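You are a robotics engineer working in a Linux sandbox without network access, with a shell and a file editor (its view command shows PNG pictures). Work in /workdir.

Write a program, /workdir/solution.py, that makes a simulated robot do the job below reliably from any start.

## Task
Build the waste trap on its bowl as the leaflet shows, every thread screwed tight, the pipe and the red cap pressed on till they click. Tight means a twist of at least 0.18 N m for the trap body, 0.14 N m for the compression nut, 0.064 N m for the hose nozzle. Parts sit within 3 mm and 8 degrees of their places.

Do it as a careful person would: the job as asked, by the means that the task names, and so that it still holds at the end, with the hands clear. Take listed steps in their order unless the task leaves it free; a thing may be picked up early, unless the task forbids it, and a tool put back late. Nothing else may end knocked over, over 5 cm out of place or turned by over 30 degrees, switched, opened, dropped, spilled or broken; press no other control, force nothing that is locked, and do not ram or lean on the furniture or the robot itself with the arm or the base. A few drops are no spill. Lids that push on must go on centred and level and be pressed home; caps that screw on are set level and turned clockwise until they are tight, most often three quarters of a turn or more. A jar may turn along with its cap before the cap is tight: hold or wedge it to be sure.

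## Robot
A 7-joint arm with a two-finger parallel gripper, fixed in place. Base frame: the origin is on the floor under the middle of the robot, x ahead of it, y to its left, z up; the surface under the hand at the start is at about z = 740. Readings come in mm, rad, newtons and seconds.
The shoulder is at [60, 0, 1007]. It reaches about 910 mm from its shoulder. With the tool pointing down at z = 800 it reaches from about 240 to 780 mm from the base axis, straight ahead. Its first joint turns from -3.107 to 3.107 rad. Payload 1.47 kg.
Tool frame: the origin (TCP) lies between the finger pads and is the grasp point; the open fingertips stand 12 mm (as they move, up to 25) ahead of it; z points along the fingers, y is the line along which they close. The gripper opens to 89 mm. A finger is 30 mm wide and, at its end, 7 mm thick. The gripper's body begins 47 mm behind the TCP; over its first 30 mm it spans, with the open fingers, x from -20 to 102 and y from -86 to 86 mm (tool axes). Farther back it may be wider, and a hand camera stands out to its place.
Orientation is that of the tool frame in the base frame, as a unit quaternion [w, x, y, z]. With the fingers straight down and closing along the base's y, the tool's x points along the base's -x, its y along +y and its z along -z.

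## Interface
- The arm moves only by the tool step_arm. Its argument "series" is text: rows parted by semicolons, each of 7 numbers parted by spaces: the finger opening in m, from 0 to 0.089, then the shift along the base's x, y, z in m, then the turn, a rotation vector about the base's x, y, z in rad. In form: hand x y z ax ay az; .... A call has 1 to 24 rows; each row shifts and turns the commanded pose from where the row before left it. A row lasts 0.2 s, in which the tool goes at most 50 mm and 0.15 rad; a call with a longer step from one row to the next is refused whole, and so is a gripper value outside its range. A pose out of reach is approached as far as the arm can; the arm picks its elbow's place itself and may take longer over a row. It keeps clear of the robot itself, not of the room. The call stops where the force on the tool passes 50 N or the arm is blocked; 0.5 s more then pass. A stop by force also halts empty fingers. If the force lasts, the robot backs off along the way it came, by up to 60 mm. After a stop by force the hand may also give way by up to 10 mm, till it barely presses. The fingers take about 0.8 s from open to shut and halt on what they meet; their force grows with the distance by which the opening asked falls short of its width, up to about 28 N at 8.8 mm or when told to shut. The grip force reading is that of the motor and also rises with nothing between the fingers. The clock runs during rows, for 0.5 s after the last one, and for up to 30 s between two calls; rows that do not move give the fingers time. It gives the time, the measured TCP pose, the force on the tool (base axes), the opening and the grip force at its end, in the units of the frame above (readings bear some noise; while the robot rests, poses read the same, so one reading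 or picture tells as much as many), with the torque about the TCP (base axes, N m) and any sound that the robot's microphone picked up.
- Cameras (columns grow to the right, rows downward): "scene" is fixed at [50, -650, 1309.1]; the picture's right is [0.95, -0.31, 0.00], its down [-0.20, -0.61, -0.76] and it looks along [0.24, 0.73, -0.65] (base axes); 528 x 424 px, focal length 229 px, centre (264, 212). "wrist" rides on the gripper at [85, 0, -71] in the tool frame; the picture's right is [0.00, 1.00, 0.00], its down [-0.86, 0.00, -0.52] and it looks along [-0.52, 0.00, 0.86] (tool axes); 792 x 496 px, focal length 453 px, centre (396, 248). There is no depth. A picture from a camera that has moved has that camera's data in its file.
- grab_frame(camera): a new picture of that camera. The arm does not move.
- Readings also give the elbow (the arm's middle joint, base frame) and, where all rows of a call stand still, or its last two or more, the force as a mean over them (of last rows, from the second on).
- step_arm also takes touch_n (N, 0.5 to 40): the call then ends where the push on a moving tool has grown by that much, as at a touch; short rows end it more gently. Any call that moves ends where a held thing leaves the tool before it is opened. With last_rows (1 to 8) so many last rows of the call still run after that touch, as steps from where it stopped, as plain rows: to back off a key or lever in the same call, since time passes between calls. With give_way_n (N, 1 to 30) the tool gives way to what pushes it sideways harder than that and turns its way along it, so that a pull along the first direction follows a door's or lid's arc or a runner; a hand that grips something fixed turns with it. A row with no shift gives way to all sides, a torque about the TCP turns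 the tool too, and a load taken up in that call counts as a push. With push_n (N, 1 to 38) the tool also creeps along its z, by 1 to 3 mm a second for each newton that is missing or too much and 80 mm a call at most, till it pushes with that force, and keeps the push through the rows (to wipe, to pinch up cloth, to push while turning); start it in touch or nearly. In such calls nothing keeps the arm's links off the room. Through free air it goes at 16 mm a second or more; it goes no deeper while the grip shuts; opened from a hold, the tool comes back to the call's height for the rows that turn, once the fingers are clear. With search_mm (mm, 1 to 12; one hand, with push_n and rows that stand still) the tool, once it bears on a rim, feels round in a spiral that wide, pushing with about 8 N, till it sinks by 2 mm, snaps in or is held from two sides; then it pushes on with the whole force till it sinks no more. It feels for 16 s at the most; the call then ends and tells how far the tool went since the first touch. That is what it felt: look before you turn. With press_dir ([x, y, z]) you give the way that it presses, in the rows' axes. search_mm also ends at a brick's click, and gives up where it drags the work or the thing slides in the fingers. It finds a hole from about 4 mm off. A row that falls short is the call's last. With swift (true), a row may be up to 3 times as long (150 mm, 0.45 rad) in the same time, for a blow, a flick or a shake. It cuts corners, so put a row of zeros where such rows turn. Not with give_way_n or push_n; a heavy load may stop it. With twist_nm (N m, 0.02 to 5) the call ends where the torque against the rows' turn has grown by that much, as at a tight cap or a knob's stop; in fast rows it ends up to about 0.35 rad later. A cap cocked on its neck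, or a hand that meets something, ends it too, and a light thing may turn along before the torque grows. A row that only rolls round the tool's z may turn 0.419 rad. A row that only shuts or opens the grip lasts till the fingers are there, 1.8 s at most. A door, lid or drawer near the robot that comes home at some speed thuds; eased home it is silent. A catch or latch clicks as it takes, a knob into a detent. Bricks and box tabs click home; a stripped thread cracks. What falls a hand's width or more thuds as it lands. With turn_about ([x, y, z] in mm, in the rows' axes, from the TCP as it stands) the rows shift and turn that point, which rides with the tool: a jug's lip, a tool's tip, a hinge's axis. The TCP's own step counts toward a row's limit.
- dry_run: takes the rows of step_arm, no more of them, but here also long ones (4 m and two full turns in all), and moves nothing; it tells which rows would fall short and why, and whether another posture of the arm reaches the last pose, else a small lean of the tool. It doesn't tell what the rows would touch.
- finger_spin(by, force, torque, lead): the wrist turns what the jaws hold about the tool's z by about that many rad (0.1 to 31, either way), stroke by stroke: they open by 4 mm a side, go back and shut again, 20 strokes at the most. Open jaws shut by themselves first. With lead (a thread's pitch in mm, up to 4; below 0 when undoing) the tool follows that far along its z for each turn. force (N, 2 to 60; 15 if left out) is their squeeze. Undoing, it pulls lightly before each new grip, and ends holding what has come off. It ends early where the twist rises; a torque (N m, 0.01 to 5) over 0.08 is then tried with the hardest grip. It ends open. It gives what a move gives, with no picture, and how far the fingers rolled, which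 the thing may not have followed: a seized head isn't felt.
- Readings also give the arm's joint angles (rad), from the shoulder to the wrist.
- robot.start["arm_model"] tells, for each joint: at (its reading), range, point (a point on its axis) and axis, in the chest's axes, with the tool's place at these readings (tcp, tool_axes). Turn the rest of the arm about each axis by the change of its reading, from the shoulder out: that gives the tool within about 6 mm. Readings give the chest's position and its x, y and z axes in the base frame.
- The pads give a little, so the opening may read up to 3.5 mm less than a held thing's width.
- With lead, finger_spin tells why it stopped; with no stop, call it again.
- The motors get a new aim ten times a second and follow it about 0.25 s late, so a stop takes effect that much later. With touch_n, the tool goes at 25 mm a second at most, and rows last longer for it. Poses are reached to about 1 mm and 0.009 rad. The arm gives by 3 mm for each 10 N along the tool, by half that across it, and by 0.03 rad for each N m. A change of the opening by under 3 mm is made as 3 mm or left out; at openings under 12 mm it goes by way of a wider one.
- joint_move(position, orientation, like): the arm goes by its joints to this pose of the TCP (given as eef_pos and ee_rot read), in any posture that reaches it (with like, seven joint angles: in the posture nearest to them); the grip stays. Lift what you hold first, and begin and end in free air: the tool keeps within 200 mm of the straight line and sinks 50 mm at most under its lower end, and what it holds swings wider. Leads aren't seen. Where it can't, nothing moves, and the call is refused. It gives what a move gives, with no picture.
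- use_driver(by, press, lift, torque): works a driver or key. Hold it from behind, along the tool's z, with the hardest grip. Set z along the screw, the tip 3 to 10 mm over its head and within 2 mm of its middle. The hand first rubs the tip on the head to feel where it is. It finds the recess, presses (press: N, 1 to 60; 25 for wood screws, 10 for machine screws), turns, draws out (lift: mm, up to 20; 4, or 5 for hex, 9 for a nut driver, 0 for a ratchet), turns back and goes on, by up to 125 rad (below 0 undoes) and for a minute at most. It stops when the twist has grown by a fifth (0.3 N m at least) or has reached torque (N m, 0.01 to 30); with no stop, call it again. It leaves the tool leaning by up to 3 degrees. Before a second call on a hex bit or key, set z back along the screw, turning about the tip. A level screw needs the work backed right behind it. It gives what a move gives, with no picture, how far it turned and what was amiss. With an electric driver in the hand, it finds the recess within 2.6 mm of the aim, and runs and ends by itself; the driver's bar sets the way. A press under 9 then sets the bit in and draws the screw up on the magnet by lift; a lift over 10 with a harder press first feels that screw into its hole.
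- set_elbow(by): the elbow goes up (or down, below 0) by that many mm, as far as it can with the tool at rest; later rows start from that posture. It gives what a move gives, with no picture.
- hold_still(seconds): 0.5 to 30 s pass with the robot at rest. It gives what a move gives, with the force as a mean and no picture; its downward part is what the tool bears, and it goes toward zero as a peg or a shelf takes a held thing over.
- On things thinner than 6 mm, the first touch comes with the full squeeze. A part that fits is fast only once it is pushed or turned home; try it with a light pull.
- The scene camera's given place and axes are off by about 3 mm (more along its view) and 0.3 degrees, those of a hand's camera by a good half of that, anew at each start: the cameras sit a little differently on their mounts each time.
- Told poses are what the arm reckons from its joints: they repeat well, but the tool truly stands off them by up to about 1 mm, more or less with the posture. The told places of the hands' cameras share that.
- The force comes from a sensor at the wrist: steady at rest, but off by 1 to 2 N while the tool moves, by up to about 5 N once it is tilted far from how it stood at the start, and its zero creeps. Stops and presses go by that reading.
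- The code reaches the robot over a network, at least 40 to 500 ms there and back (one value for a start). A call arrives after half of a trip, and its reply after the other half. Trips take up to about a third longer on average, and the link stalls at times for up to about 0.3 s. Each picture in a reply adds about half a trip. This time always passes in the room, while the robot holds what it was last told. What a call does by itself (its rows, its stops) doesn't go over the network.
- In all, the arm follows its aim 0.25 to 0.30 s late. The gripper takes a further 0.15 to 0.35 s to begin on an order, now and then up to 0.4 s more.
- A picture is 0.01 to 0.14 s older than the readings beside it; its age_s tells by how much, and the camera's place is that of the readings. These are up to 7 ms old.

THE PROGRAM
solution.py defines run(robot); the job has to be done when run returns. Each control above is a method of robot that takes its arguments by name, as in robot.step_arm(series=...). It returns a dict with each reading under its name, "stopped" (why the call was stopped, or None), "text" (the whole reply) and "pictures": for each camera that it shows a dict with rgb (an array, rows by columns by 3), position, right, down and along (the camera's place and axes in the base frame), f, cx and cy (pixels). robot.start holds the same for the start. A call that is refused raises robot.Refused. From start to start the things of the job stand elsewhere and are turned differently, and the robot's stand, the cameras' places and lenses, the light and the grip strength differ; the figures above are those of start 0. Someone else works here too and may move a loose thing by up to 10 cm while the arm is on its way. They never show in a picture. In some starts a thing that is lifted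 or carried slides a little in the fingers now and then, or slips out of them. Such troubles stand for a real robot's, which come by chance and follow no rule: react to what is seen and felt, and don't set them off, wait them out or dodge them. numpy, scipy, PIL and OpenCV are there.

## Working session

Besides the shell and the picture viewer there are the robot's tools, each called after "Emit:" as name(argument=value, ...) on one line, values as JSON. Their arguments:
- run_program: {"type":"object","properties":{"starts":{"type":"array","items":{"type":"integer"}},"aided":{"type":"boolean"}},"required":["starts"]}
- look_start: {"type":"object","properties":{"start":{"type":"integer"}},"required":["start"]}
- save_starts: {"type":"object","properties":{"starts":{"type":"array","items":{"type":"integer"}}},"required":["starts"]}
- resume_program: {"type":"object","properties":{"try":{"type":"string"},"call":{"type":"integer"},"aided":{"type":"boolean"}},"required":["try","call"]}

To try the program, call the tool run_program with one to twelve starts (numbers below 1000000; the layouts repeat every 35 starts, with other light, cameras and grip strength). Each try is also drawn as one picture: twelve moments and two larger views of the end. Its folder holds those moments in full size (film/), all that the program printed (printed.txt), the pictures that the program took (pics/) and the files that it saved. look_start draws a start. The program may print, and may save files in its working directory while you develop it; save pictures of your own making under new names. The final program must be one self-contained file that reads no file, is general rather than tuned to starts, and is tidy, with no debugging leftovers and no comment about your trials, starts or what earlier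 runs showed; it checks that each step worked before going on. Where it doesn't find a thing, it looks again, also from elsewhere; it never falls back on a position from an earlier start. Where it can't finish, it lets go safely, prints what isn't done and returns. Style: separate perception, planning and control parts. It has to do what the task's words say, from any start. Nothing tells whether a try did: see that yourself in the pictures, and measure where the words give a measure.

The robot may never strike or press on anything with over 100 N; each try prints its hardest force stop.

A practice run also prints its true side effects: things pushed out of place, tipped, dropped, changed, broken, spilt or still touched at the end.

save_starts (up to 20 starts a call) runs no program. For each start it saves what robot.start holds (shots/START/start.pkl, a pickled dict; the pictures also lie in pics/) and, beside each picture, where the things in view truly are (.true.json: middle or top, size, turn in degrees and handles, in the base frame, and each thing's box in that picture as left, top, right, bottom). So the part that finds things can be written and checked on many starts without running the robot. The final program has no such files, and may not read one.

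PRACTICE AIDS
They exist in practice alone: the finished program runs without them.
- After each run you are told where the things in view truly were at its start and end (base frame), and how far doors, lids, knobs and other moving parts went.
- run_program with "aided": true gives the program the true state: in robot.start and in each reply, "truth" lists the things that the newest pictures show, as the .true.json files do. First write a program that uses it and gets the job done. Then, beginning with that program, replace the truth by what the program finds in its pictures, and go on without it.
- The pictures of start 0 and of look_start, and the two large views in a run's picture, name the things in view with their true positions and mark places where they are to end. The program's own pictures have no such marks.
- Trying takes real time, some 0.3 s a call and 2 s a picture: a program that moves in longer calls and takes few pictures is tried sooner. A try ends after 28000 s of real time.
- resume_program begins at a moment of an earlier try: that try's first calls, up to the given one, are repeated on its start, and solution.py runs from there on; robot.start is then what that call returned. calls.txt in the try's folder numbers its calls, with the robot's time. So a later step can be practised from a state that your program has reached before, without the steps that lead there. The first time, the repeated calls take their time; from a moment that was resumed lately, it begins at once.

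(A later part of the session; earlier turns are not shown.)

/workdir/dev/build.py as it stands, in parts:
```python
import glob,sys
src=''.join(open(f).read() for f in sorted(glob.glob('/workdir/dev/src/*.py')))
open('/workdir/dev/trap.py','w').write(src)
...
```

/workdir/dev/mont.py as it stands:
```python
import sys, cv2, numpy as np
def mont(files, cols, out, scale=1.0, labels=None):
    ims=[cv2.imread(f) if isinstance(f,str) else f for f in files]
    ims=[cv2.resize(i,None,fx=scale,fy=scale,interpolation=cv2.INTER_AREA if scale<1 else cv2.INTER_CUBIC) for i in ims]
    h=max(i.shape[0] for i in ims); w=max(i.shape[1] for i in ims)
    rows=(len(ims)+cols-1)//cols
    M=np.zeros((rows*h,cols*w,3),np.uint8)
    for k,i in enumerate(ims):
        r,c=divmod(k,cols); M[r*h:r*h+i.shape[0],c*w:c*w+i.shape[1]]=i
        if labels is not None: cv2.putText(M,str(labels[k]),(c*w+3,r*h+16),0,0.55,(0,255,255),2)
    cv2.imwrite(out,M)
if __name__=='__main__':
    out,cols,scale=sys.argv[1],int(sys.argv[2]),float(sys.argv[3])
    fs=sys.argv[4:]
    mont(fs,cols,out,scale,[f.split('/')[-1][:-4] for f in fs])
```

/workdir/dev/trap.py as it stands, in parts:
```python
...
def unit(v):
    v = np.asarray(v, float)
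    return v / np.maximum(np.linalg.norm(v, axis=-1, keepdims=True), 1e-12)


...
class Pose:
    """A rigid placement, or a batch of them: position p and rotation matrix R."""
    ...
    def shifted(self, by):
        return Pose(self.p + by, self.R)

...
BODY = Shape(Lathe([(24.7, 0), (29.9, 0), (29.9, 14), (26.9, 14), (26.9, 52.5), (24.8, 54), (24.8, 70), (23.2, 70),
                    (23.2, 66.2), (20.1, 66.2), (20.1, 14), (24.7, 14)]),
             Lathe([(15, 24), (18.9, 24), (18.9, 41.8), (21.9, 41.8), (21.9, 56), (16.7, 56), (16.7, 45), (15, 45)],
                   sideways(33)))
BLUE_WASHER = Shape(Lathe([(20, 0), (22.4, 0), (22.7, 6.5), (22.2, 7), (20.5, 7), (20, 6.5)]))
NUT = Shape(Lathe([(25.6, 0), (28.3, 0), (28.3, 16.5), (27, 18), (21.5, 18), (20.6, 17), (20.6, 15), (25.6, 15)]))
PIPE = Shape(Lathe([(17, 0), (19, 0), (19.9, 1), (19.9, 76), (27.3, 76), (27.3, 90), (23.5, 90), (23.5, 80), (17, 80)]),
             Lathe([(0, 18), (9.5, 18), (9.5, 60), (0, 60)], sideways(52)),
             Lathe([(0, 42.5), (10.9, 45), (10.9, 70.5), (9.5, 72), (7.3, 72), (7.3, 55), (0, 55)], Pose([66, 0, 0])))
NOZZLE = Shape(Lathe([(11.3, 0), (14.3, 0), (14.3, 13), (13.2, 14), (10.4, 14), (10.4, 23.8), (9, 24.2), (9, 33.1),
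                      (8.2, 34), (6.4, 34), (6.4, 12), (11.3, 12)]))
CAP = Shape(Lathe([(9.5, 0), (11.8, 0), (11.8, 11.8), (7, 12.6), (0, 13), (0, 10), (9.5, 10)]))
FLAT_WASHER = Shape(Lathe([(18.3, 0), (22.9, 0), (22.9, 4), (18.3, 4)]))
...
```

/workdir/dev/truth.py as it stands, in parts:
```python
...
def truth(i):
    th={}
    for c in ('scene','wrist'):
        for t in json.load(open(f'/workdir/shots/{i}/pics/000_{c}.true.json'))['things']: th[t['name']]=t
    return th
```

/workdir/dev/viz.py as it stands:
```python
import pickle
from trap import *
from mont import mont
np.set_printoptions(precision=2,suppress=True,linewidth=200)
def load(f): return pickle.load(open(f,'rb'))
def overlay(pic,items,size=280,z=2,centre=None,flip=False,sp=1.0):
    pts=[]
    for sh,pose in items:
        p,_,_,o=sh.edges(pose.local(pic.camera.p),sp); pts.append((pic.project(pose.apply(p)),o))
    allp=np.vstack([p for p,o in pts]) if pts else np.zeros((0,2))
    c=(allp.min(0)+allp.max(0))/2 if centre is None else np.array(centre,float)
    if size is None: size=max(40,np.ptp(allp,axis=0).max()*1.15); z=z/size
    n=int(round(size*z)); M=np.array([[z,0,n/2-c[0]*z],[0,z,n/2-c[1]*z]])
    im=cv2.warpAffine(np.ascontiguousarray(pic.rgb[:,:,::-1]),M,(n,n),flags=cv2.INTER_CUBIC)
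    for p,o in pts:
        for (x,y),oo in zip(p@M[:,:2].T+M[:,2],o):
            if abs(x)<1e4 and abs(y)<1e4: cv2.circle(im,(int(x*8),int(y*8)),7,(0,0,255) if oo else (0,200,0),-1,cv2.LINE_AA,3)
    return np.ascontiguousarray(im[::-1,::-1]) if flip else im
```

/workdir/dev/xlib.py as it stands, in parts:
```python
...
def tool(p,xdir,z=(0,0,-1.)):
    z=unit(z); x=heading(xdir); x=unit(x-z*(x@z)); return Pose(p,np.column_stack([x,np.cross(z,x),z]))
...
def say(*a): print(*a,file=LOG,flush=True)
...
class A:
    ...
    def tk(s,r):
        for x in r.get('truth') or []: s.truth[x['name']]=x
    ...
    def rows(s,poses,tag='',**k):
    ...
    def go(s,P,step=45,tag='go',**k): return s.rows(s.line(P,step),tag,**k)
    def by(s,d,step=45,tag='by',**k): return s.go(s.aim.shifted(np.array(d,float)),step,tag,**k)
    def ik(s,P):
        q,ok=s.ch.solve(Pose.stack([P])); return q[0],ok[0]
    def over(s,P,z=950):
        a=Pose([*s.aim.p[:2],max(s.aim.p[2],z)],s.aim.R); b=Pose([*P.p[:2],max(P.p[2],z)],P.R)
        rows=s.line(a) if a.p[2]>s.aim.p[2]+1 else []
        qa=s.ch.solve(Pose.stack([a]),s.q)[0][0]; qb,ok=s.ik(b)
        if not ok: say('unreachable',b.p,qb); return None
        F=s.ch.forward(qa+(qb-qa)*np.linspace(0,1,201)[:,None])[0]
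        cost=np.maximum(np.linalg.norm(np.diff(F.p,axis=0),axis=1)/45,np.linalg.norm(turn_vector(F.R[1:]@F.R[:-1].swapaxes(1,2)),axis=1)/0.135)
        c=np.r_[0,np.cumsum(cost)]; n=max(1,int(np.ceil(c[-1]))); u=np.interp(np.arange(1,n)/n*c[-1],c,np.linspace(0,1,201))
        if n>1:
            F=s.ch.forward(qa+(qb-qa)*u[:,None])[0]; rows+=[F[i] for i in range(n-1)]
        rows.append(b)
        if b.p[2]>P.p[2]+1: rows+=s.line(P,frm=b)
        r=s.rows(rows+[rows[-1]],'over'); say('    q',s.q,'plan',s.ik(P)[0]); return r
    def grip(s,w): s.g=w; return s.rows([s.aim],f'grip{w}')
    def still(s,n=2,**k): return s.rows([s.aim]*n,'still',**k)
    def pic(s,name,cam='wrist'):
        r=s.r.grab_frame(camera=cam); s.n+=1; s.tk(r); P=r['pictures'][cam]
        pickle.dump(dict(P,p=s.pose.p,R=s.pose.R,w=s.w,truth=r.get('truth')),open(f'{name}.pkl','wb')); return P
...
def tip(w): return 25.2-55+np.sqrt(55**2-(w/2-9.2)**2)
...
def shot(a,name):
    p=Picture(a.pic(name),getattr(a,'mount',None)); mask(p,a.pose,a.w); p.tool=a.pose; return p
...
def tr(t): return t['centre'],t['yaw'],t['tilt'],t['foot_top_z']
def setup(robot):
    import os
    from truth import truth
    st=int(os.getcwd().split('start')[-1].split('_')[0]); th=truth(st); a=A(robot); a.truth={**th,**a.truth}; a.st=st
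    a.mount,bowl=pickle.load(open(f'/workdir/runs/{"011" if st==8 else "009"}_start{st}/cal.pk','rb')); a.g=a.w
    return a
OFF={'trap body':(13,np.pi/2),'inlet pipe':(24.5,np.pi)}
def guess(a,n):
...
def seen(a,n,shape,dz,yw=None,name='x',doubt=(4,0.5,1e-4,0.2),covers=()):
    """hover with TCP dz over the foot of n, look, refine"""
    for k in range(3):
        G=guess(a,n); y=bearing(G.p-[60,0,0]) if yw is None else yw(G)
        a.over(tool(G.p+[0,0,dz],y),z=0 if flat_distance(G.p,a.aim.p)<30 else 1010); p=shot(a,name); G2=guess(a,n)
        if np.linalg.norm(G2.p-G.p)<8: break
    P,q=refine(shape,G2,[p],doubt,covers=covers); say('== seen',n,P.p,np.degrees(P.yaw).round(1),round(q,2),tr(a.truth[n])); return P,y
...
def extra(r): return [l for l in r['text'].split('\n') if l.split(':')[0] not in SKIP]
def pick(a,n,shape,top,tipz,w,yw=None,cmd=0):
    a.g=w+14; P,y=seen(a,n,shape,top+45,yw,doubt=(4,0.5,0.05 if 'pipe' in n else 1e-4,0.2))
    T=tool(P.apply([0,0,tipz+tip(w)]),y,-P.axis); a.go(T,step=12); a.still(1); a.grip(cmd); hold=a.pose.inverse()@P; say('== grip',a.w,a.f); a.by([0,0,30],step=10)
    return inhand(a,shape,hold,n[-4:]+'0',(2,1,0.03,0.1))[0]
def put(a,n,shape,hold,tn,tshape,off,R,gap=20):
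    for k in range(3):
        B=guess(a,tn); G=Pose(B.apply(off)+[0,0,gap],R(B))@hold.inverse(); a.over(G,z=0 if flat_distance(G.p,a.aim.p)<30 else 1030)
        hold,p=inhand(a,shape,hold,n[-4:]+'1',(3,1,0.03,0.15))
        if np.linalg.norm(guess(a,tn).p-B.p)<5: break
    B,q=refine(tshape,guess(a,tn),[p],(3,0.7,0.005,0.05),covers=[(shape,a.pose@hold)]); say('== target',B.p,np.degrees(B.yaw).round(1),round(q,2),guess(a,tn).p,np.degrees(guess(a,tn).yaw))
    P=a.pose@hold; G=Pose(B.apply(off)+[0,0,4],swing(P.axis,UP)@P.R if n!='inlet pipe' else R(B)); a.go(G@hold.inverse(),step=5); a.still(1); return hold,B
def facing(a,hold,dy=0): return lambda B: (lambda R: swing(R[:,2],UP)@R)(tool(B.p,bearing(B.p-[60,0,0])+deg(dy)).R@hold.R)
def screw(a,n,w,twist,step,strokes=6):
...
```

View /workdir/out/a.png

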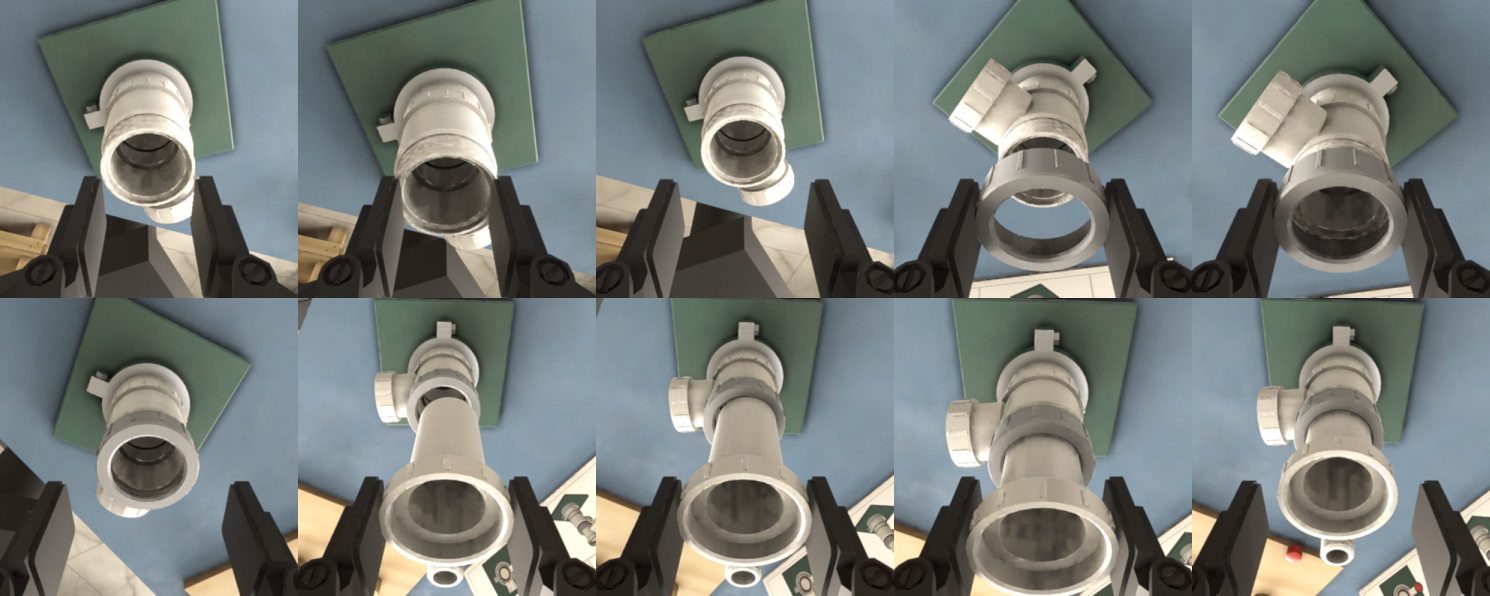

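```bash
cd /workdir; grep unreach runs/020_start12/log.txt; python3 - <<'EOF'
s=open('/workdir/dev/xlib.py').read()
s=s.replace("        if not ok: say('unreachable',b.p,qb); return None\n","        while not ok and b.p[2]>P.p[2]+1: b=Pose([*b.p[:2],max(P.p[2],b.p[2]-30)],b.R); qb,ok=s.ik(b)\n        if not ok: say('== unreachable',b.p,qb); return None\n")
s+='''def down(a,n,hold,B,d,force,name,step=1.5):
    r=a.by([0,0,-d],step=step,touch_n=force); shot(a,name); say('== down',n,(a.pose@hold).p-B.p,a.f,extra(r),tr(a.truth[n])); return r
def leave(a,n,w,name):
    a.grip(w+12); a.by([0,0,40]); shot(a,name); say('== left',n,tr(a.truth[n]),'call',a.n)
'''
open('/workdir/dev/xlib.py','w').write(s)
EOF
cat > solution.py <<'EOF'
import sys; sys.path.insert(0,'/workdir/dev')
from xlib import *
def run(robot):
    a=setup(robot); a.by([0,0,60]); a.pic('x')
    if a.st==14:
        n='compression washer'; hold=pick(a,n,BLUE_WASHER,7,2.5,45.3,cmd=41); hold,B=put(a,n,BLUE_WASHER,hold,'trap body',BODY,[0,0,70],facing(a,hold))
        down(a,n,hold,B,12,3,'w2'); leave(a,n,45,'w3')
        n='compression nut'; hold=pick(a,n,NUT,18,3,56.6); hold,B=put(a,n,NUT,hold,'trap body',BODY,[0,0,73],facing(a,hold,150))
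        down(a,n,hold,B,16,6,'n2'); screw(a,n,56.6,0.9,0.25,4); leave(a,n,57,'n3'); return
    n='hose nozzle'; hold=pick(a,n,NOZZLE,34,3,28.6); hold,B=put(a,n,NOZZLE,hold,'inlet pipe',PIPE,[66,0,72],facing(a,hold,150),gap=25)
    down(a,n,hold,B,16,5,'n2'); screw(a,n,28.6,0.12,0.25); leave(a,n,28,'n3')
    n='blanking cap'; hold=pick(a,n,CAP,13,2,23.6); hold,B=put(a,n,CAP,hold,'hose nozzle',NOZZLE,[0,0,34],facing(a,hold))
    down(a,n,hold,B,20,4,'c2',1)
    for f in (10,20,35):
        if 'heard' in down(a,n,hold,B,18,f,f'c{f}',1)['text']: break
    leave(a,n,24,'c3')
    n='flat washer'; hold=pick(a,n,FLAT_WASHER,4,1,45.8,cmd=42); hold,B=put(a,n,FLAT_WASHER,hold,'inlet pipe',PIPE,[0,0,90],facing(a,hold,90))
    down(a,n,hold,B,12,3,'f2'); leave(a,n,46,'f3')
EOF
cat > dev/lg.sh <<'EOF'
grep == $1/log.txt | sed "s/; the commanded pose is now the measured one//; s/the force on the tool changed by as much as was asked/touch/; s/; the commanded pose now lies on the row's line, as far along as the tool got//" | cut -c1-${2:-230}
EOF
cat > dev/sh.py <<'EOF'
import sys,os; sys.path.insert(0,'/workdir/dev')
from viz import *
ims=[]
for f in sys.argv[3:]:
    f='/workdir/runs/'+f.replace('+',' ')+'.pkl'
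    ims.append(np.ascontiguousarray(load(f)['rgb'][0:496,148:644,::-1]) if os.path.exists(f) else np.zeros((496,496,3),np.uint8))
mont(ims,int(sys.argv[1]),'/workdir/out/a.png',float(sys.argv[2]))
EOF
```

```text
unreachable [ -14.  664. 1010.] [ 1.68  0.85  0.    0.67  0.    1.62 -0.  ]
```

Emit:
resume_program(try="020_start12", call=128, aided=true)

```text
start 12: the program ran to its end; ended at 423 s after 76 calls; force stops 0; side effects: none; picture: runs/021_start12/film.png
truly, at the start (base frame, mm): trap bowl stand middle [254.0, 420.0, 770.0], turned 170.0 degrees; sealing ring middle [36.0, 578.0, 768.0], turned -59.0 degrees; compression washer middle [-14.0, 664.0, 769.0], turned -59.0 degrees; flat washer middle [544.0, 102.0, 768.0], turned -41.0 degrees; trap body middle [218.0, 630.0, 787.0], turned 39.0 degrees; compression nut middle [114.0, 630.0, 761.0], turned 102.0 degrees; inlet pipe middle [594.0, 237.0, 797.0], turned -41.0 degrees; hose nozzle middle [527.0, 184.0, 769.0], turned 75.0 degrees; blanking cap middle [497.0, 309.0, 758.0], turned -144.0 degrees; trap parts board middle [71.0, 657.0, 754.0], turned -59.0 degrees
truly, at the end (base frame, mm): trap bowl stand middle [253.0, 419.0, 770.0], turned 168.0 degrees; compression washer middle [-14.0, 664.0, 769.0], turned -60.0 degrees; flat washer middle [253.0, 419.0, 912.0], turned 104.0 degrees; trap body middle [254.0, 406.0, 825.0], turned -179.0 degrees; compression nut middle [253.0, 419.0, 858.0], turned -116.0 degrees; inlet pipe middle [278.0, 417.0, 875.0], turned 176.0 degrees; hose nozzle middle [319.0, 414.0, 908.0], turned -82.0 degrees; blanking cap middle [319.0, 414.0, 923.0], turned -119.0 degrees; trap leaflet middle [550.0, 602.0, 873.0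], turned -44.0 degrees; trap parts board middle [71.0, 656.0, 754.0], turned -59.0 degrees; inlet parts board middle [545.0, 194.0, 759.0], turned -41.0 degrees
```

Emit:
resume_program(try="017_start14", call=52, aided=true)

```text
start 14: the program ran to its end; ended at 231 s after 55 calls; force stops 0; side effects: none; picture: runs/022_start14/film.png
truly, at the start (base frame, mm): trap bowl stand middle [301.0, 327.0, 770.0], turned -49.0 degrees; sealing ring middle [97.0, 448.0, 768.0], turned -47.0 degrees; compression washer middle [29.0, 522.0, 769.0], turned -47.0 degrees; flat washer middle [484.0, 37.0, 768.0], turned -50.0 degrees; trap body middle [260.0, 550.0, 787.0], turned -63.0 degrees; compression nut middle [98.0, 666.0, 761.0], turned 159.0 degrees; inlet pipe middle [554.0, 163.0, 797.0], turned -50.0 degrees; hose nozzle middle [484.0, 140.0, 769.0], turned -63.0 degrees; blanking cap middle [489.0, 242.0, 758.0], turned -71.0 degrees; trap parts board middle [115.0, 533.0, 754.0], turned -47.0 degrees; trap leaflet middle [470.0, 602.0, 873.0], turned -48.0 degrees; inlet parts board middle [499.0, 128.0, 759.0], turned -50.0 degrees
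truly, at the end (base frame, mm): trap bowl stand middle [300.0, 327.0, 770.0], turned -63.0 degrees; compression washer middle [28.0, 522.0, 769.0], turned -47.0 degrees; flat washer middle [484.0, 37.0, 768.0], turned -50.0 degrees; trap body middle [290.0, 335.0, 825.0], turned 52.0 degrees; compression nut middle [300.0, 327.0, 858.0], turned -101.0 degrees; inlet pipe middle [554.0, 163.0, 797.0], turned -50.0 degrees; hose nozzle middle [484.0, 140.0, 769.0], turned -63.0 degrees; blanking cap middle [489.0, 242.0, 758.0], turned -71.0 degrees; trap parts board middle [113.0, 532.0, 754.0], turned -47.0 degrees; inlet parts board middle [499.0, 128.0, 759.0], turned -50.0 degrees; trap leaflet middle [470.0, 602.0, 873.0], turned -48.0 degrees
```

```bash
cd /workdir; sh dev/lg.sh runs/021_start12; sh dev/lg.sh runs/022_start14; python3 dev/sh.py 5 0.6 021_start12/{zzle1,n3,+cap1,c3,sher1,f2,f3} 022_start14/{sher1,w3,n3}
```

```text
== seen hose nozzle [527.54 184.68 752.31] 75.0 0.51 ([527.0, 184.0, 769.0], 75.0, 0, [752.0, 786.0])
== grip 28.8 [-0.29  0.02  0.79]
== hold [ 1.06  0.05 28.57] was [ 0.53  0.08 27.29] tilt 0.8 0.55
== hold [-1.25  0.24 28.33] was [ 1.06  0.05 28.57] tilt 2.3 0.29
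== target [253.88 419.05 829.45] -10.4 0.45 [253.87 418.25 830.  ] -10.000000000000002
== down hose nozzle [ 64.9  -11.99  68.2 ] [-0.3 -0.5  1.2] ["stopped in row 8: touch"] ([318.0, 407.0, 915.0], -92.0, 0, [898.0, 932.0])
== turn 314.0 [318.  406.5 923.9] [-0.5 -0.1  0.3] [0.0, -0.05, 0.0] [] ([318.0, 407.0, 913.0], -47.0, 0, [896.0, 930.0])
== turn 629.0 [318.  405.9 921.4] [ 0.4 -2.6  1. ] [0.0, 0.05, -0.01] [] ([318.0, 407.0, 911.0], -3.0, 0, [894.0, 928.0])
== turn 929.0 [317.8 406.3 919.5] [-0.9 -0.2  0.4] [0.0, -0.12, -0.02] [] ([318.0, 407.0, 909.0], 58.0, 0, [892.0, 926.0])
== turn 1078.0 [318.4 405.9 918.4] [-0.2 -0.9  0.6] [-0.03, -0.07, -0.12] ['stopped in row 12: the torque grew by the amount asked'] ([318.0, 405.0, 908.0], -90.0, 0, [891.0, 925.0])
== left hose nozzle ([318.0, 405.0, 908.0], -90.0, 0, [891.0, 925.0]) call 37
== seen blanking cap [497.09 309.44 751.88] -144.0 0.73 ([497.0, 309.0, 758.0], -144.0, 0, [752.0, 765.0])
== grip 23.5 [-0.37  0.01  0.5 ]
== hold [-0.09 -0.27 27.83] was [ 0.47  0.58 27.12] tilt 0.4 0.67
== hold [-0.57 -0.01 28.08] was [-0.09 -0.27 27.83] tilt 0.7 0.68
== target [318.67 405.94 891.45] -90.0 0.51 [318. 405. 891.] -89.99999999999999
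== down blanking cap [-0.73  0.08 31.08] [-0.5 -0.5  0.6] ["stopped in row 10: touch"] ([318.0, 406.0, 930.0], -121.0, 0, [923.0, 937.0])
== down blanking cap [-0.48 -0.19 24.08] [-0.9 -0.8  1.6] ["stopped in row 14: touch"] ([318.0, 406.0, 923.0], -121.0, 3, [916.0, 930.0])
== down blanking cap [ 1.08  4.98 19.67] [-2.4  0.3 20.5] [] ([319.0, 411.0, 922.0], -121.0, 0, [916.0, 929.0])
== down blanking cap [ 1.57  7.76 10.17] [-4.4 -1.8 33.8] [] ([320.0, 413.0, 922.0], -118.0, 1, [915.0, 929.0])
== left blanking cap ([319.0, 414.0, 923.0], -119.0, 0, [916.0, 929.0]) call 59
== seen flat washer [543.92 102.16 764.95] -41.0 0.57 ([544.0, 102.0, 768.0], -41.0, 0, [766.0, 770.0])
== grip 46.0 [-0.49  0.11  0.44]
== hold [-0.12 -0.64 23.73] was [-0.05  0.34 24.15] tilt 0.4 0.47
== hold [-1.6   0.79 23.97] was [-0.12 -0.64 23.73] tilt 0.5 0.58
== target [253.41 419.1  830.07] -3.4 0.39 [253.56 418.71 830.  ] -4.0000000000000195
== down flat washer [ 0.18  1.18 89.15] [-0.7  0.1  1.1] ["stopped in row 6: touch"] ([253.0, 420.0, 922.0], 103.0, 0, [920.0, 924.0])
== left flat washer ([253.0, 419.0, 912.0], 104.0, 0, [910.0, 914.0]) call 76
== seen compression washer [ 28.66 521.42 766.65] -47.0 0.65 ([29.0, 522.0, 769.0], -47.0, 0, [766.0, 773.0])
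== grip 41.9 [ 0.7  -0.07  0.72]
== hold [-0.37  0.68 26.14] was [-0.11  0.32 25.95] tilt 1.2 0.17
== hold [-0.13  0.49 25.91] was [-0.37  0.68 26.14] tilt 0.1 0.1
== target [300.27 325.36 789.88] 163.0 0.58 [300.43 326.2  790.  ] 163.0
== down compression washer [ 0.58 -0.2  68.51] [ 0.  -0.2  0.6] ["stopped in row 6: touch"] ([28.0, 522.0, 769.0], -47.0, 0, [766.0, 773.0])
== left compression washer ([28.0, 522.0, 769.0], -47.0, 0, [766.0, 773.0]) call 18
== seen compression nut [ 96.02 663.52 752.74] 159.0 0.52 ([96.0, 665.0, 761.0], 159.0, 0, [752.0, 770.0])
== grip 55.5 [-0.02 -0.09  0.25]
== hold [-0.   -0.55 25.71] was [ 0.45  0.47 24.86] tilt 0.6 0.48
== hold [ 1.58 -0.6  25.46] was [-0.   -0.55 25.71] tilt 1.7 0.3
== target [300.34 325.4  789.57] 163.9 0.55 [300.5  326.42 790.  ] 164.0
== down compression nut [ 0.11  0.3  68.04] [0.3 0.1 0.5] ["stopped in row 7: touch"] ([301.0, 326.0, 867.0], -80.0, 0, [858.0, 876.0])
== turn 308.0 [301.  326.8 880.7] [ 0.4 -0.1  0.1] [0.03, 0.04, -0.01] [] ([301.0, 326.0, 864.0], -35.0, 0, [855.0, 873.0])
== turn 616.0 [300.8 326.5 878.5] [-0.5 -0.3  0.4] [0.06, 0.02, -0.01] [] ([301.0, 326.0, 862.0], 9.0, 0, [853.0, 871.0])
== turn 909.0 [300.9 326.5 876.9] [0.4 0.3 0. ] [0.03, -0.01, 0.03] [] ([301.0, 326.0, 859.0], 69.0, 0, [850.0, 868.0])
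== turn 1203.0 [299.7 326.1 874.2] [-4.  -0.9 -0.1] [-0.04, -0.05, 0.32] [] ([300.0, 327.0, 858.0], -101.0, 0, [849.0, 867.0])
== left compression nut ([300.0, 327.0, 858.0], -101.0, 0, [849.0, 867.0]) call 55
```

View /workdir/out/a.png

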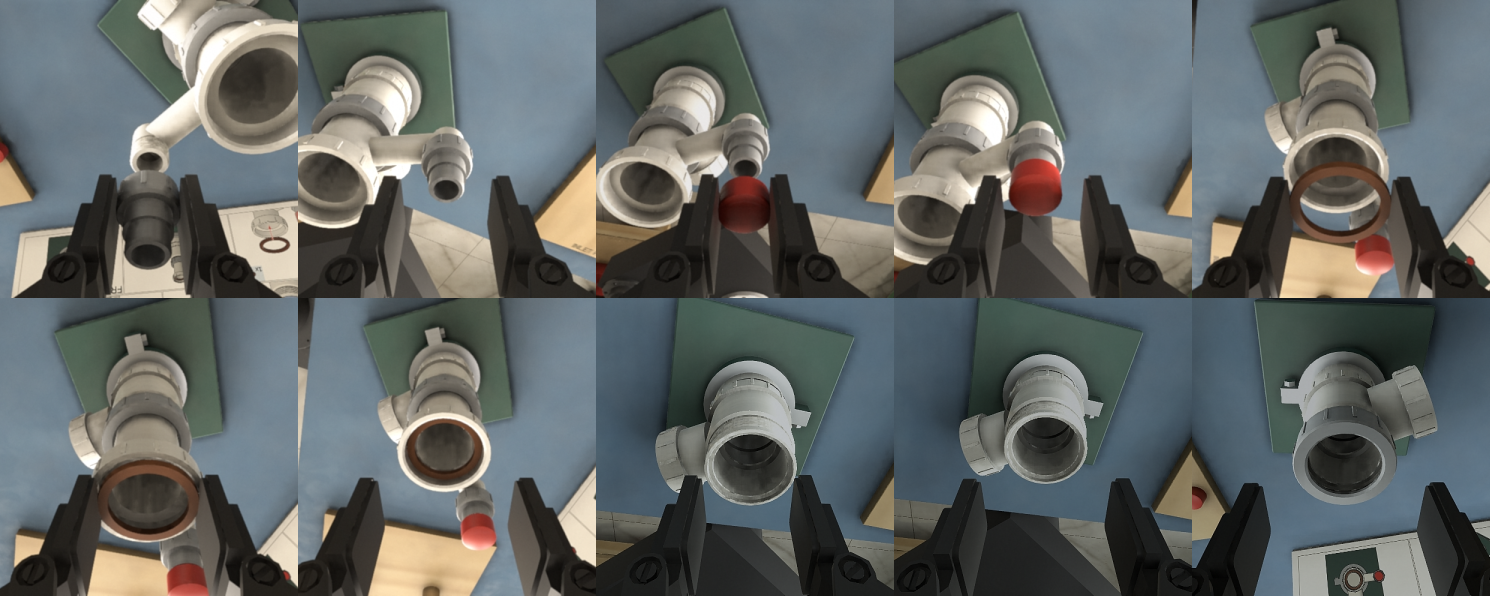

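```bash
cd /workdir
python3 - <<'EOF'
s=open('/workdir/dev/xlib.py').read()
s=s.replace("s.n+=1; s.tk(r); P=r['pictures'][cam]","s.n+=1; s.tk(r); P=r['pictures'][cam]; s.lastpic=r\n        if 'heard' in r['text']: say('== PIC HEARD',r['text'])")
open('/workdir/dev/xlib.py','w').write(s)
EOF
grep -n -E '^#(4[4-9]|5[0-6])' runs/021_start12/log.txt | cut -c1-200
cat > solution.py <<'EOF'
import sys; sys.path.insert(0,'/workdir/dev')
from xlib import *
def run(robot):
    a=setup(robot)
    if a.st==14:
        a.by([0,0,60]); a.pic('x'); say('==',a.lastpic.keys(),a.lastpic['text'])
        n='compression washer'
        for k,(tz,cmd) in enumerate([(2,41),(1.5,41),(1,41),(0.5,41),(0,41),(-1,41),(1,43),(2,43),(3,43)]):
            a.g=58; P,y=seen(a,n,BLUE_WASHER,50); T=tool([*P.p[:2],766.3+tz+tip(45)],y); a.go(T,step=12); a.still(1); a.grip(cmd); s=f'{a.pose.p[2]-tip(45)-766.3:.1f} {a.w} {a.last["finger_force"]}'; shot(a,f'g{k}')
            a.by([0,0,15],step=8); a.still(5); a.pic('x'); say('== wash',tz,cmd,s,a.w,a.last['finger_force'],tr(a.truth[n]))
            if a.truth[n]['centre'][2]>774: a.by([0,0,-15],step=4,touch_n=2)
            a.grip(58); a.pic('x')
        return
    a.g=0; data=[]; n='blanking cap'; rad=unit(a.pose.p*[1,1,0]-[60,0,0]); a.still(3); f0=a.f.copy()
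    for k in range(34):
        f=a.f-f0; d=np.array([0,0,-1.2]); d[:2]=0.25*f[:2]-(rad[:2]*0.42 if f[2]>1 else 0)
        P=a.aim.shifted(d); r=a.rows([P]*3); a.pic('x'); data.append((a.q,a.aim,a.pose,a.f-f0,r['wrist_torque']))
        say('==',a.pose.p,a.pose.p-a.aim.p,a.f-f0,extra(r),tr(a.truth[n])[::3],a.truth['trap body']['yaw'])
        if a.f[2]>36: break
    pickle.dump(data,open('push.pk','wb'))
EOF
```

```text
50:#45 over t=372.6 p=[318.  404.9 972.7] dp=[-0.41  0.07 -0.13] dR=[-0.06  0.2   0.14] F=[-0.5  0.   0.4] T=[-0.02, -0.06, 0.0] w=23.5 ff=28.2 
54:#47 go t=374.6 p=[318.3 406.3 957.2] dp=[-0.52 -0.1  -0.33] dR=[-0.12  0.04  0.51] F=[-0.4  0.2  0.4] T=[-0.04, -0.05, 0.01] w=23.5 ff=28.3 
55:#48 still t=375.7 p=[318.4 406.3 957.5] dp=[-0.42 -0.1  -0.03] dR=[-0.12  0.04  0.51] F=[-0.41  0.11  0.48] T=[-0.05, -0.06, 0.01] w=23.5 ff=28.2 
56:#49 by t=378.4 p=[318.2 406.6 950.6] dp=[-0.62  0.2  13.07] dR=[-0.18  0.14  0.51] F=[-0.5 -0.5  0.6] T=[-0.03, -0.02, 0.0] w=23.5 ff=27.8 ["stopped in row 10: the force on the tool changed by as m
58:#51 by t=382.4 p=[318.4 406.3 943.6] dp=[ 0.2 -0.3 11. ] dR=[ 0.06 -0.1   0.  ] F=[-0.9 -0.8  1.6] T=[-0.04, -0.03, 0.0] w=23.5 ff=27.4 ["stopped in row 14: the force on the tool changed by as much
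60:#53 by t=387.2 p=[319.7 411.  939.2] dp=[ 1.3  4.7 13.6] dR=[ 0.95 -0.52  0.  ] F=[-2.4  0.3 20.5] T=[-0.03, -0.02, 0.0] w=23.5 ff=27.6 
62:#55 by t=392.0 p=[320.1 413.6 929.7] dp=[ 1.7  7.3 22.1] dR=[ 1.31 -0.71  0.26] F=[-4.4 -1.8 33.8] T=[-0.07, 0.12, 0.06] w=23.1 ff=27.3 
```

Emit:
resume_program(try="017_start14", call=52, aided=true)

```text
start 14: the program ran to its end; ended at 228 s after 102 calls; force stops 0; side effects: none; picture: runs/023_start14/film.png
truly, at the start (base frame, mm): trap bowl stand middle [301.0, 327.0, 770.0], turned -49.0 degrees; sealing ring middle [97.0, 448.0, 768.0], turned -47.0 degrees; compression washer middle [29.0, 522.0, 769.0], turned -47.0 degrees; flat washer middle [484.0, 37.0, 768.0], turned -50.0 degrees; trap body middle [260.0, 550.0, 787.0], turned -63.0 degrees; compression nut middle [98.0, 666.0, 761.0], turned 159.0 degrees; inlet pipe middle [554.0, 163.0, 797.0], turned -50.0 degrees; hose nozzle middle [484.0, 140.0, 769.0], turned -63.0 degrees; blanking cap middle [489.0, 242.0, 758.0], turned -71.0 degrees; trap parts board middle [115.0, 533.0, 754.0], turned -47.0 degrees; trap leaflet middle [470.0, 602.0, 873.0], turned -48.0 degrees; inlet parts board middle [499.0, 128.0, 759.0], turned -50.0 degrees
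truly, at the end (base frame, mm): trap bowl stand middle [301.0, 326.0, 770.0], turned -49.0 degrees; compression washer middle [20.0, 519.0, 769.0], turned -50.0 degrees; flat washer middle [484.0, 37.0, 768.0], turned -50.0 degrees; trap body middle [288.0, 330.0, 825.0], turned 73.0 degrees; compression nut middle [92.0, 662.0, 761.0], turned 159.0 degrees; inlet pipe middle [554.0, 163.0, 797.0], turned -50.0 degrees; hose nozzle middle [484.0, 140.0, 769.0], turned -63.0 degrees; blanking cap middle [489.0, 242.0, 758.0], turned -71.0 degrees; trap parts board middle [105.0, 529.0, 754.0], turned -47.0 degrees
```

Emit:
resume_program(try="021_start12", call=177, aided=true)

```text
start 12: the program ran to its end; ended at 442 s after 69 calls; force stops 0; side effects: st nozzle is still touched; st blank is still touched; picture: runs/024_start12/film.png
truly, at the start (base frame, mm): trap bowl stand middle [254.0, 420.0, 770.0], turned 170.0 degrees; sealing ring middle [36.0, 578.0, 768.0], turned -59.0 degrees; compression washer middle [-14.0, 664.0, 769.0], turned -59.0 degrees; flat washer middle [544.0, 102.0, 768.0], turned -41.0 degrees; trap body middle [218.0, 630.0, 787.0], turned 39.0 degrees; compression nut middle [114.0, 630.0, 761.0], turned 102.0 degrees; inlet pipe middle [594.0, 237.0, 797.0], turned -41.0 degrees; hose nozzle middle [527.0, 184.0, 769.0], turned 75.0 degrees; blanking cap middle [497.0, 309.0, 758.0], turned -144.0 degrees; trap parts board middle [71.0, 657.0, 754.0], turned -59.0 degrees
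truly, at the end (base frame, mm): trap bowl stand middle [253.0, 419.0, 770.0], turned 168.0 degrees; sealing ring middle [254.0, 419.0, 788.0], turned -81.0 degrees; compression washer middle [-14.0, 664.0, 769.0], turned -60.0 degrees; trap body middle [252.0, 406.0, 825.0], turned 173.0 degrees; compression nut middle [253.0, 419.0, 858.0], turned -123.0 degrees; inlet pipe middle [278.0, 414.0, 875.0], turned 168.0 degrees; hose nozzle middle [318.0, 405.0, 908.0], turned -89.0 degrees; blanking cap middle [318.0, 405.0, 922.0], turned -118.0 degrees; trap leaflet middle [550.0, 602.0, 873.0], turned -44.0 degrees; inlet parts board middle [545.0, 194.0, 759.0], turned -41.0 degrees; trap parts board middle [71.0, 656.0, 754.0], turned -59.0 degrees
```

```bash
cd /workdir; grep -A16 dict_keys runs/023_start14/log.txt | head -18 | cut -c1-250; sh dev/lg.sh runs/023_start14 | grep 'wash '; sh dev/lg.sh runs/024_start12; python3 dev/sh.py 5 0.6 023_start14/g{0,2,4,5,8}
```

```text
== dict_keys(['stopped', 'text', 'taken', 'truth', 'pictures']) taken
#3 over t=141.9 p=[ 28.3 521.9 816.1] dp=[-0.7 -0.1  0.1] dR=[-0.    0.16 -0.07] F=[0.2 0.1 0.1] T=[-0.02, 0.04, 0.01] w=57.7 ff=0.0 
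    q [ 0.98  0.48  0.69  2.   -0.42  0.81  0.29] plan [ 1.63  0.38 -0.    2.01 -0.    0.75  0.  ]
== seen compression washer [ 28.65 521.44 766.69] -47.0 0.65 ([29.0, 522.0, 769.0], -47.0, 0, [766.0, 773.0])
#5 go t=143.4 p=[ 28.  521.9 792.2] dp=[-0.65  0.46  0.33] dR=[-0.    0.16 -0.07] F=[0.  0.1 0.2] T=[-0.01, 0.0, 0.01] w=57.7 ff=0.0 
#6 still t=144.2 p=[ 28.8 521.1 792.3] dp=[ 0.15 -0.34  0.43] dR=[ 0.08  0.08 -0.07] F=[-0.17 -0.03  0.42] T=[0.03, -0.01, 0.01] w=57.7 ff=0.1 
#7 grip41 t=145.5 p=[ 29.  521.2 792.4] dp=[ 0.35 -0.24  0.53] dR=[ 0.16  0.   -0.07] F=[ 0.14 -0.07  0.65] T=[-0.01, -0.01, -0.05] w=41.9 ff=3.0 
#9 by t=146.8 p=[ 28.2 521.3 807.4] dp=[-0.45 -0.14  0.53] dR=[ 0.08  0.08 -0.07] F=[0.  0.1 0. ] T=[-0.01, 0.0, 0.01] w=40.9 ff=0.0 ['stopped in row 2: the held thing left the tool; the commanded pose is now the measured one']
#10 still t=148.4 p=[ 28.2 521.3 807.3] dp=[ 0.   0.  -0.1] dR=[0. 0. 0.] F=[ 0.   -0.19  0.04] T=[0.02, 0.02, 0.01] w=40.9 ff=0.0 
== wash 2 41 2.5 41.9 3.0 40.9 0.0 ([27.0, 522.0, 769.0], -48.0, 0, [766.0, 773.0])
#12 grip58 t=150.1 p=[ 28.2 521.3 807.3] dp=[ 0.   0.  -0.1] dR=[0. 0. 0.] F=[ 0.01 -0.18  0.07] T=[0.0, -0.01, 0.01] w=57.7 ff=0.0 
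#14 over t=151.3 p=[ 27.3 521.6 815.9] dp=[ 0.3 -0.4 -0.1] dR=[0.08 0.08 0.11] F=[0.2 0.  0.1] T=[-0.01, 0.03, 0.01] w=57.7 ff=0.0 
    q [ 0.99  0.48  0.69  2.   -0.42  0.81  0.29] plan [ 1.63  0.38 -0.    2.01 -0.    0.75  0.  ]
== seen compression washer [ 26.57 521.13 766.85] -48.0 0.66 ([27.0, 522.0, 769.0], -48.0, 0, [766.0, 773.0])
#16 go t=152.9 p=[ 26.5 521.5 791.3] dp=[-0.07  0.37 -0.07] dR=[0.08 0.08 0.19] F=[-0.1  0.1  0.3] T=[-0.01, -0.01, 0.0] w=57.7 ff=0.1 
#17 still t=153.8 p=[ 26.7 521.2 791.2] dp=[ 0.13  0.07 -0.17] dR=[0.08 0.08 0.19] F=[ 0.13 -0.06  0.15] T=[-0.03, 0.05, 0.01] w=57.7 ff=0.1 
#18 grip41 t=155.2 p=[ 26.9 521.2 791.3] dp=[ 0.33  0.07 -0.07] dR=[0.16 0.01 0.27] F=[ 0.43 -0.18  0.37] T=[-0.03, 0.01, 0.14] w=41.9 ff=3.2 
== wash 2 41 2.5 41.9 3.0 40.9 0.0 ([27.0, 522.0, 769.0], -48.0, 0, [766.0, 773.0])
== wash 1.5 41 1.4 41.9 3.2 40.9 0.0 ([26.0, 521.0, 769.0], -47.0, 0, [766.0, 773.0])
== wash 1 41 0.3 42.5 3.1 40.9 0.2 ([26.0, 521.0, 769.0], -48.0, 0, [766.0, 773.0])
== wash 0.5 41 0.8 41.9 3.5 40.9 0.1 ([24.0, 520.0, 769.0], -47.0, 0, [766.0, 773.0])
== wash 0 41 0.8 41.2 0.9 40.9 0.1 ([22.0, 519.0, 769.0], -51.0, 0, [766.0, 773.0])
== wash -1 41 -0.7 45.0 10.0 45.0 10.5 ([21.0, 519.0, 784.0], -52.0, 0, [781.0, 788.0])
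== wash 1 43 0.7 43.1 0.0 42.8 0.0 ([21.0, 519.0, 769.0], -52.0, 0, [766.0, 773.0])
== wash 2 43 2.1 43.1 1.6 42.8 0.1 ([20.0, 519.0, 769.0], -52.0, 0, [766.0, 773.0])
== wash 3 43 3.1 43.7 0.6 42.8 0.0 ([20.0, 519.0, 769.0], -50.0, 0, [766.0, 773.0])
== [318.2 406.4 950.4] [ 0.  -0.1  1.1] [-0.17 -0.49  1.59] [] ([318.0, 406.0, 930.0], [923.0, 936.0]) 173.0
== [318.1 406.  949.7] [ 0.17 -0.02  1.6 ] [-0.48 -1.38  3.34] [] ([318.0, 406.0, 927.0], [921.0, 934.0]) 173.0
== [318.1 406.  947. ] [0.51 0.68 0.1 ] [ 0.1  -0.18  0.15] [] ([318.0, 406.0, 926.0], [920.0, 933.0]) 173.0
== [318.  406.  945.8] [0.39 0.72 0.1 ] [ 0.04  0.22 -0.03] [] ([318.0, 406.0, 925.0], [919.0, 932.0]) 173.0
== [318.2 405.9 944.7] [0.58 0.57 0.2 ] [ 0.02  0.25 -0.13] [] ([318.0, 406.0, 924.0], [918.0, 931.0]) 173.0
== [318.1 405.7 943.7] [0.47 0.3  0.4 ] [-0.01  0.19 -0.16] [] ([318.0, 406.0, 923.0], [917.0, 930.0]) 173.0
== [318.1 405.7 943.2] [0.48 0.26 1.1 ] [-0.12  0.07  0.79] [] ([318.0, 406.0, 923.0], [916.0, 929.0]) 173.0
== [318.1 405.8 943.2] [0.51 0.34 2.3 ] [-0.53 -0.66  3.8 ] [] ([318.0, 406.0, 922.0], [916.0, 929.0]) 173.0
== [318.  405.7 943.1] [0.76 0.76 3.4 ] [ 0.23 -0.69  5.16] [] ([318.0, 406.0, 922.0], [916.0, 929.0]) 173.0
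== [318.1 405.6 943.1] [1.03 1.19 4.6 ] [-0.33  0.14  6.43] [] ([318.0, 406.0, 922.0], [916.0, 929.0]) 173.0
== [318.1 405.6 943.1] [1.34 1.51 5.8 ] [-0.81 -0.31  8.07] [] ([318.0, 406.0, 922.0], [916.0, 929.0]) 173.0
== [318.  405.6 943. ] [1.67 1.94 6.9 ] [ 0.   -0.38 10.41] [] ([318.0, 406.0, 922.0], [916.0, 929.0]) 173.0
== [318.  405.7 943. ] [1.89 2.49 8.1 ] [-0.43 -1.12 12.47] [] ([318.0, 406.0, 922.0], [916.0, 929.0]) 173.0
== [317.8 405.4 943. ] [2.02 2.82 9.3 ] [ 0.41  0.83 13.57] [] ([318.0, 405.0, 922.0], [916.0, 929.0]) 173.0
== [317.9 405.4 942.9] [ 2.25  2.97 10.4 ] [ 0.17  0.54 15.09] [] ([318.0, 405.0, 922.0], [916.0, 929.0]) 173.0
== [317.8 405.4 942.8] [ 2.33  3.19 11.5 ] [-0.09  0.1  16.78] [] ([318.0, 405.0, 922.0], [916.0, 929.0]) 173.0
== [317.9 405.5 942.7] [ 2.68  3.62 12.6 ] [-0.31 -0.19 18.27] [] ([318.0, 406.0, 922.0], [916.0, 929.0]) 173.0
== [317.9 405.6 942.7] [ 2.98  4.12 13.8 ] [ 0.65 -0.01 19.55] [] ([318.0, 406.0, 922.0], [916.0, 929.0]) 173.0
== [317.8 405.3 942.2] [ 2.94  4.18 14.5 ] [ 0.01  0.89 20.35] [] ([318.0, 405.0, 922.0], [916.0, 929.0]) 173.0
== [317.7 404.9 940.8] [ 3.07  3.91 14.3 ] [-0.05  0.74 20.33] [] ([318.0, 405.0, 922.0], [916.0, 929.0]) 173.0
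== [317.9 405.4 939.3] [ 3.5   4.58 14.  ] [ 0.22 -0.36 20.29] [] ([318.0, 405.0, 922.0], [916.0, 929.0]) 173.0
== [317.4 405.  937.6] [ 3.17  4.62 13.5 ] [ 1.    1.23 19.63] [] ([318.0, 405.0, 922.0], [916.0, 929.0]) 173.0
== [317.6 405.  936.7] [ 3.35  4.67 13.8 ] [-0.13  0.76 20.02] [] ([318.0, 405.0, 922.0], [916.0, 929.0]) 173.0
== [317.6 405.2 935.6] [ 3.61  5.03 13.9 ] [ 1.13  1.48 20.07] [] ([318.0, 405.0, 922.0], [916.0, 929.0]) 173.0
== [317.6 404.9 934.2] [ 3.55  4.72 13.7 ] [ 1.25  1.72 20.11] [] ([318.0, 405.0, 922.0], [916.0, 929.0]) 173.0
== [317.8 404.7 932.9] [ 3.66  4.44 13.6 ] [-0.06  0.86 19.99] [] ([318.0, 405.0, 922.0], [916.0, 929.0]) 173.0
== [317.7 404.6 932.6] [ 3.8   4.48 14.5 ] [ 1.3   1.87 19.95] [] ([318.0, 405.0, 922.0], [916.0, 929.0]) 173.0
== [317.5 404.4 931.2] [ 3.5   4.17 14.3 ] [ 1.3   1.67 19.97] [] ([318.0, 405.0, 922.0], [916.0, 929.0]) 173.0
== [317.6 404.8 929.8] [ 3.5   4.51 14.1 ] [-0.28  0.55 20.41] [] ([318.0, 405.0, 922.0], [916.0, 929.0]) 173.0
== [317.6 404.7 929.8] [ 3.8   4.62 15.3 ] [ 0.61  0.56 22.43] [] ([318.0, 405.0, 922.0], [916.0, 929.0]) 173.0
== [317.6 404.8 929.7] [ 3.87  4.94 16.4 ] [ 0.2  -0.17 24.06] [] ([318.0, 405.0, 922.0], [916.0, 929.0]) 173.0
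== [317.6 404.8 929.6] [ 4.04  5.34 17.5 ] [-0.28 -1.   25.93] [] ([318.0, 405.0, 922.0], [916.0, 929.0]) 173.0
== [317.5 404.8 929.6] [ 4.24  5.94 18.7 ] [ 0.89 -0.62 27.12] [] ([318.0, 405.0, 922.0], [916.0, 929.0]) 173.0
== [317.5 404.8 929.6] [ 4.24  6.45 19.9 ] [ 0.31  0.45 28.33] [] ([318.0, 405.0, 922.0], [916.0, 929.0]) 173.0
```

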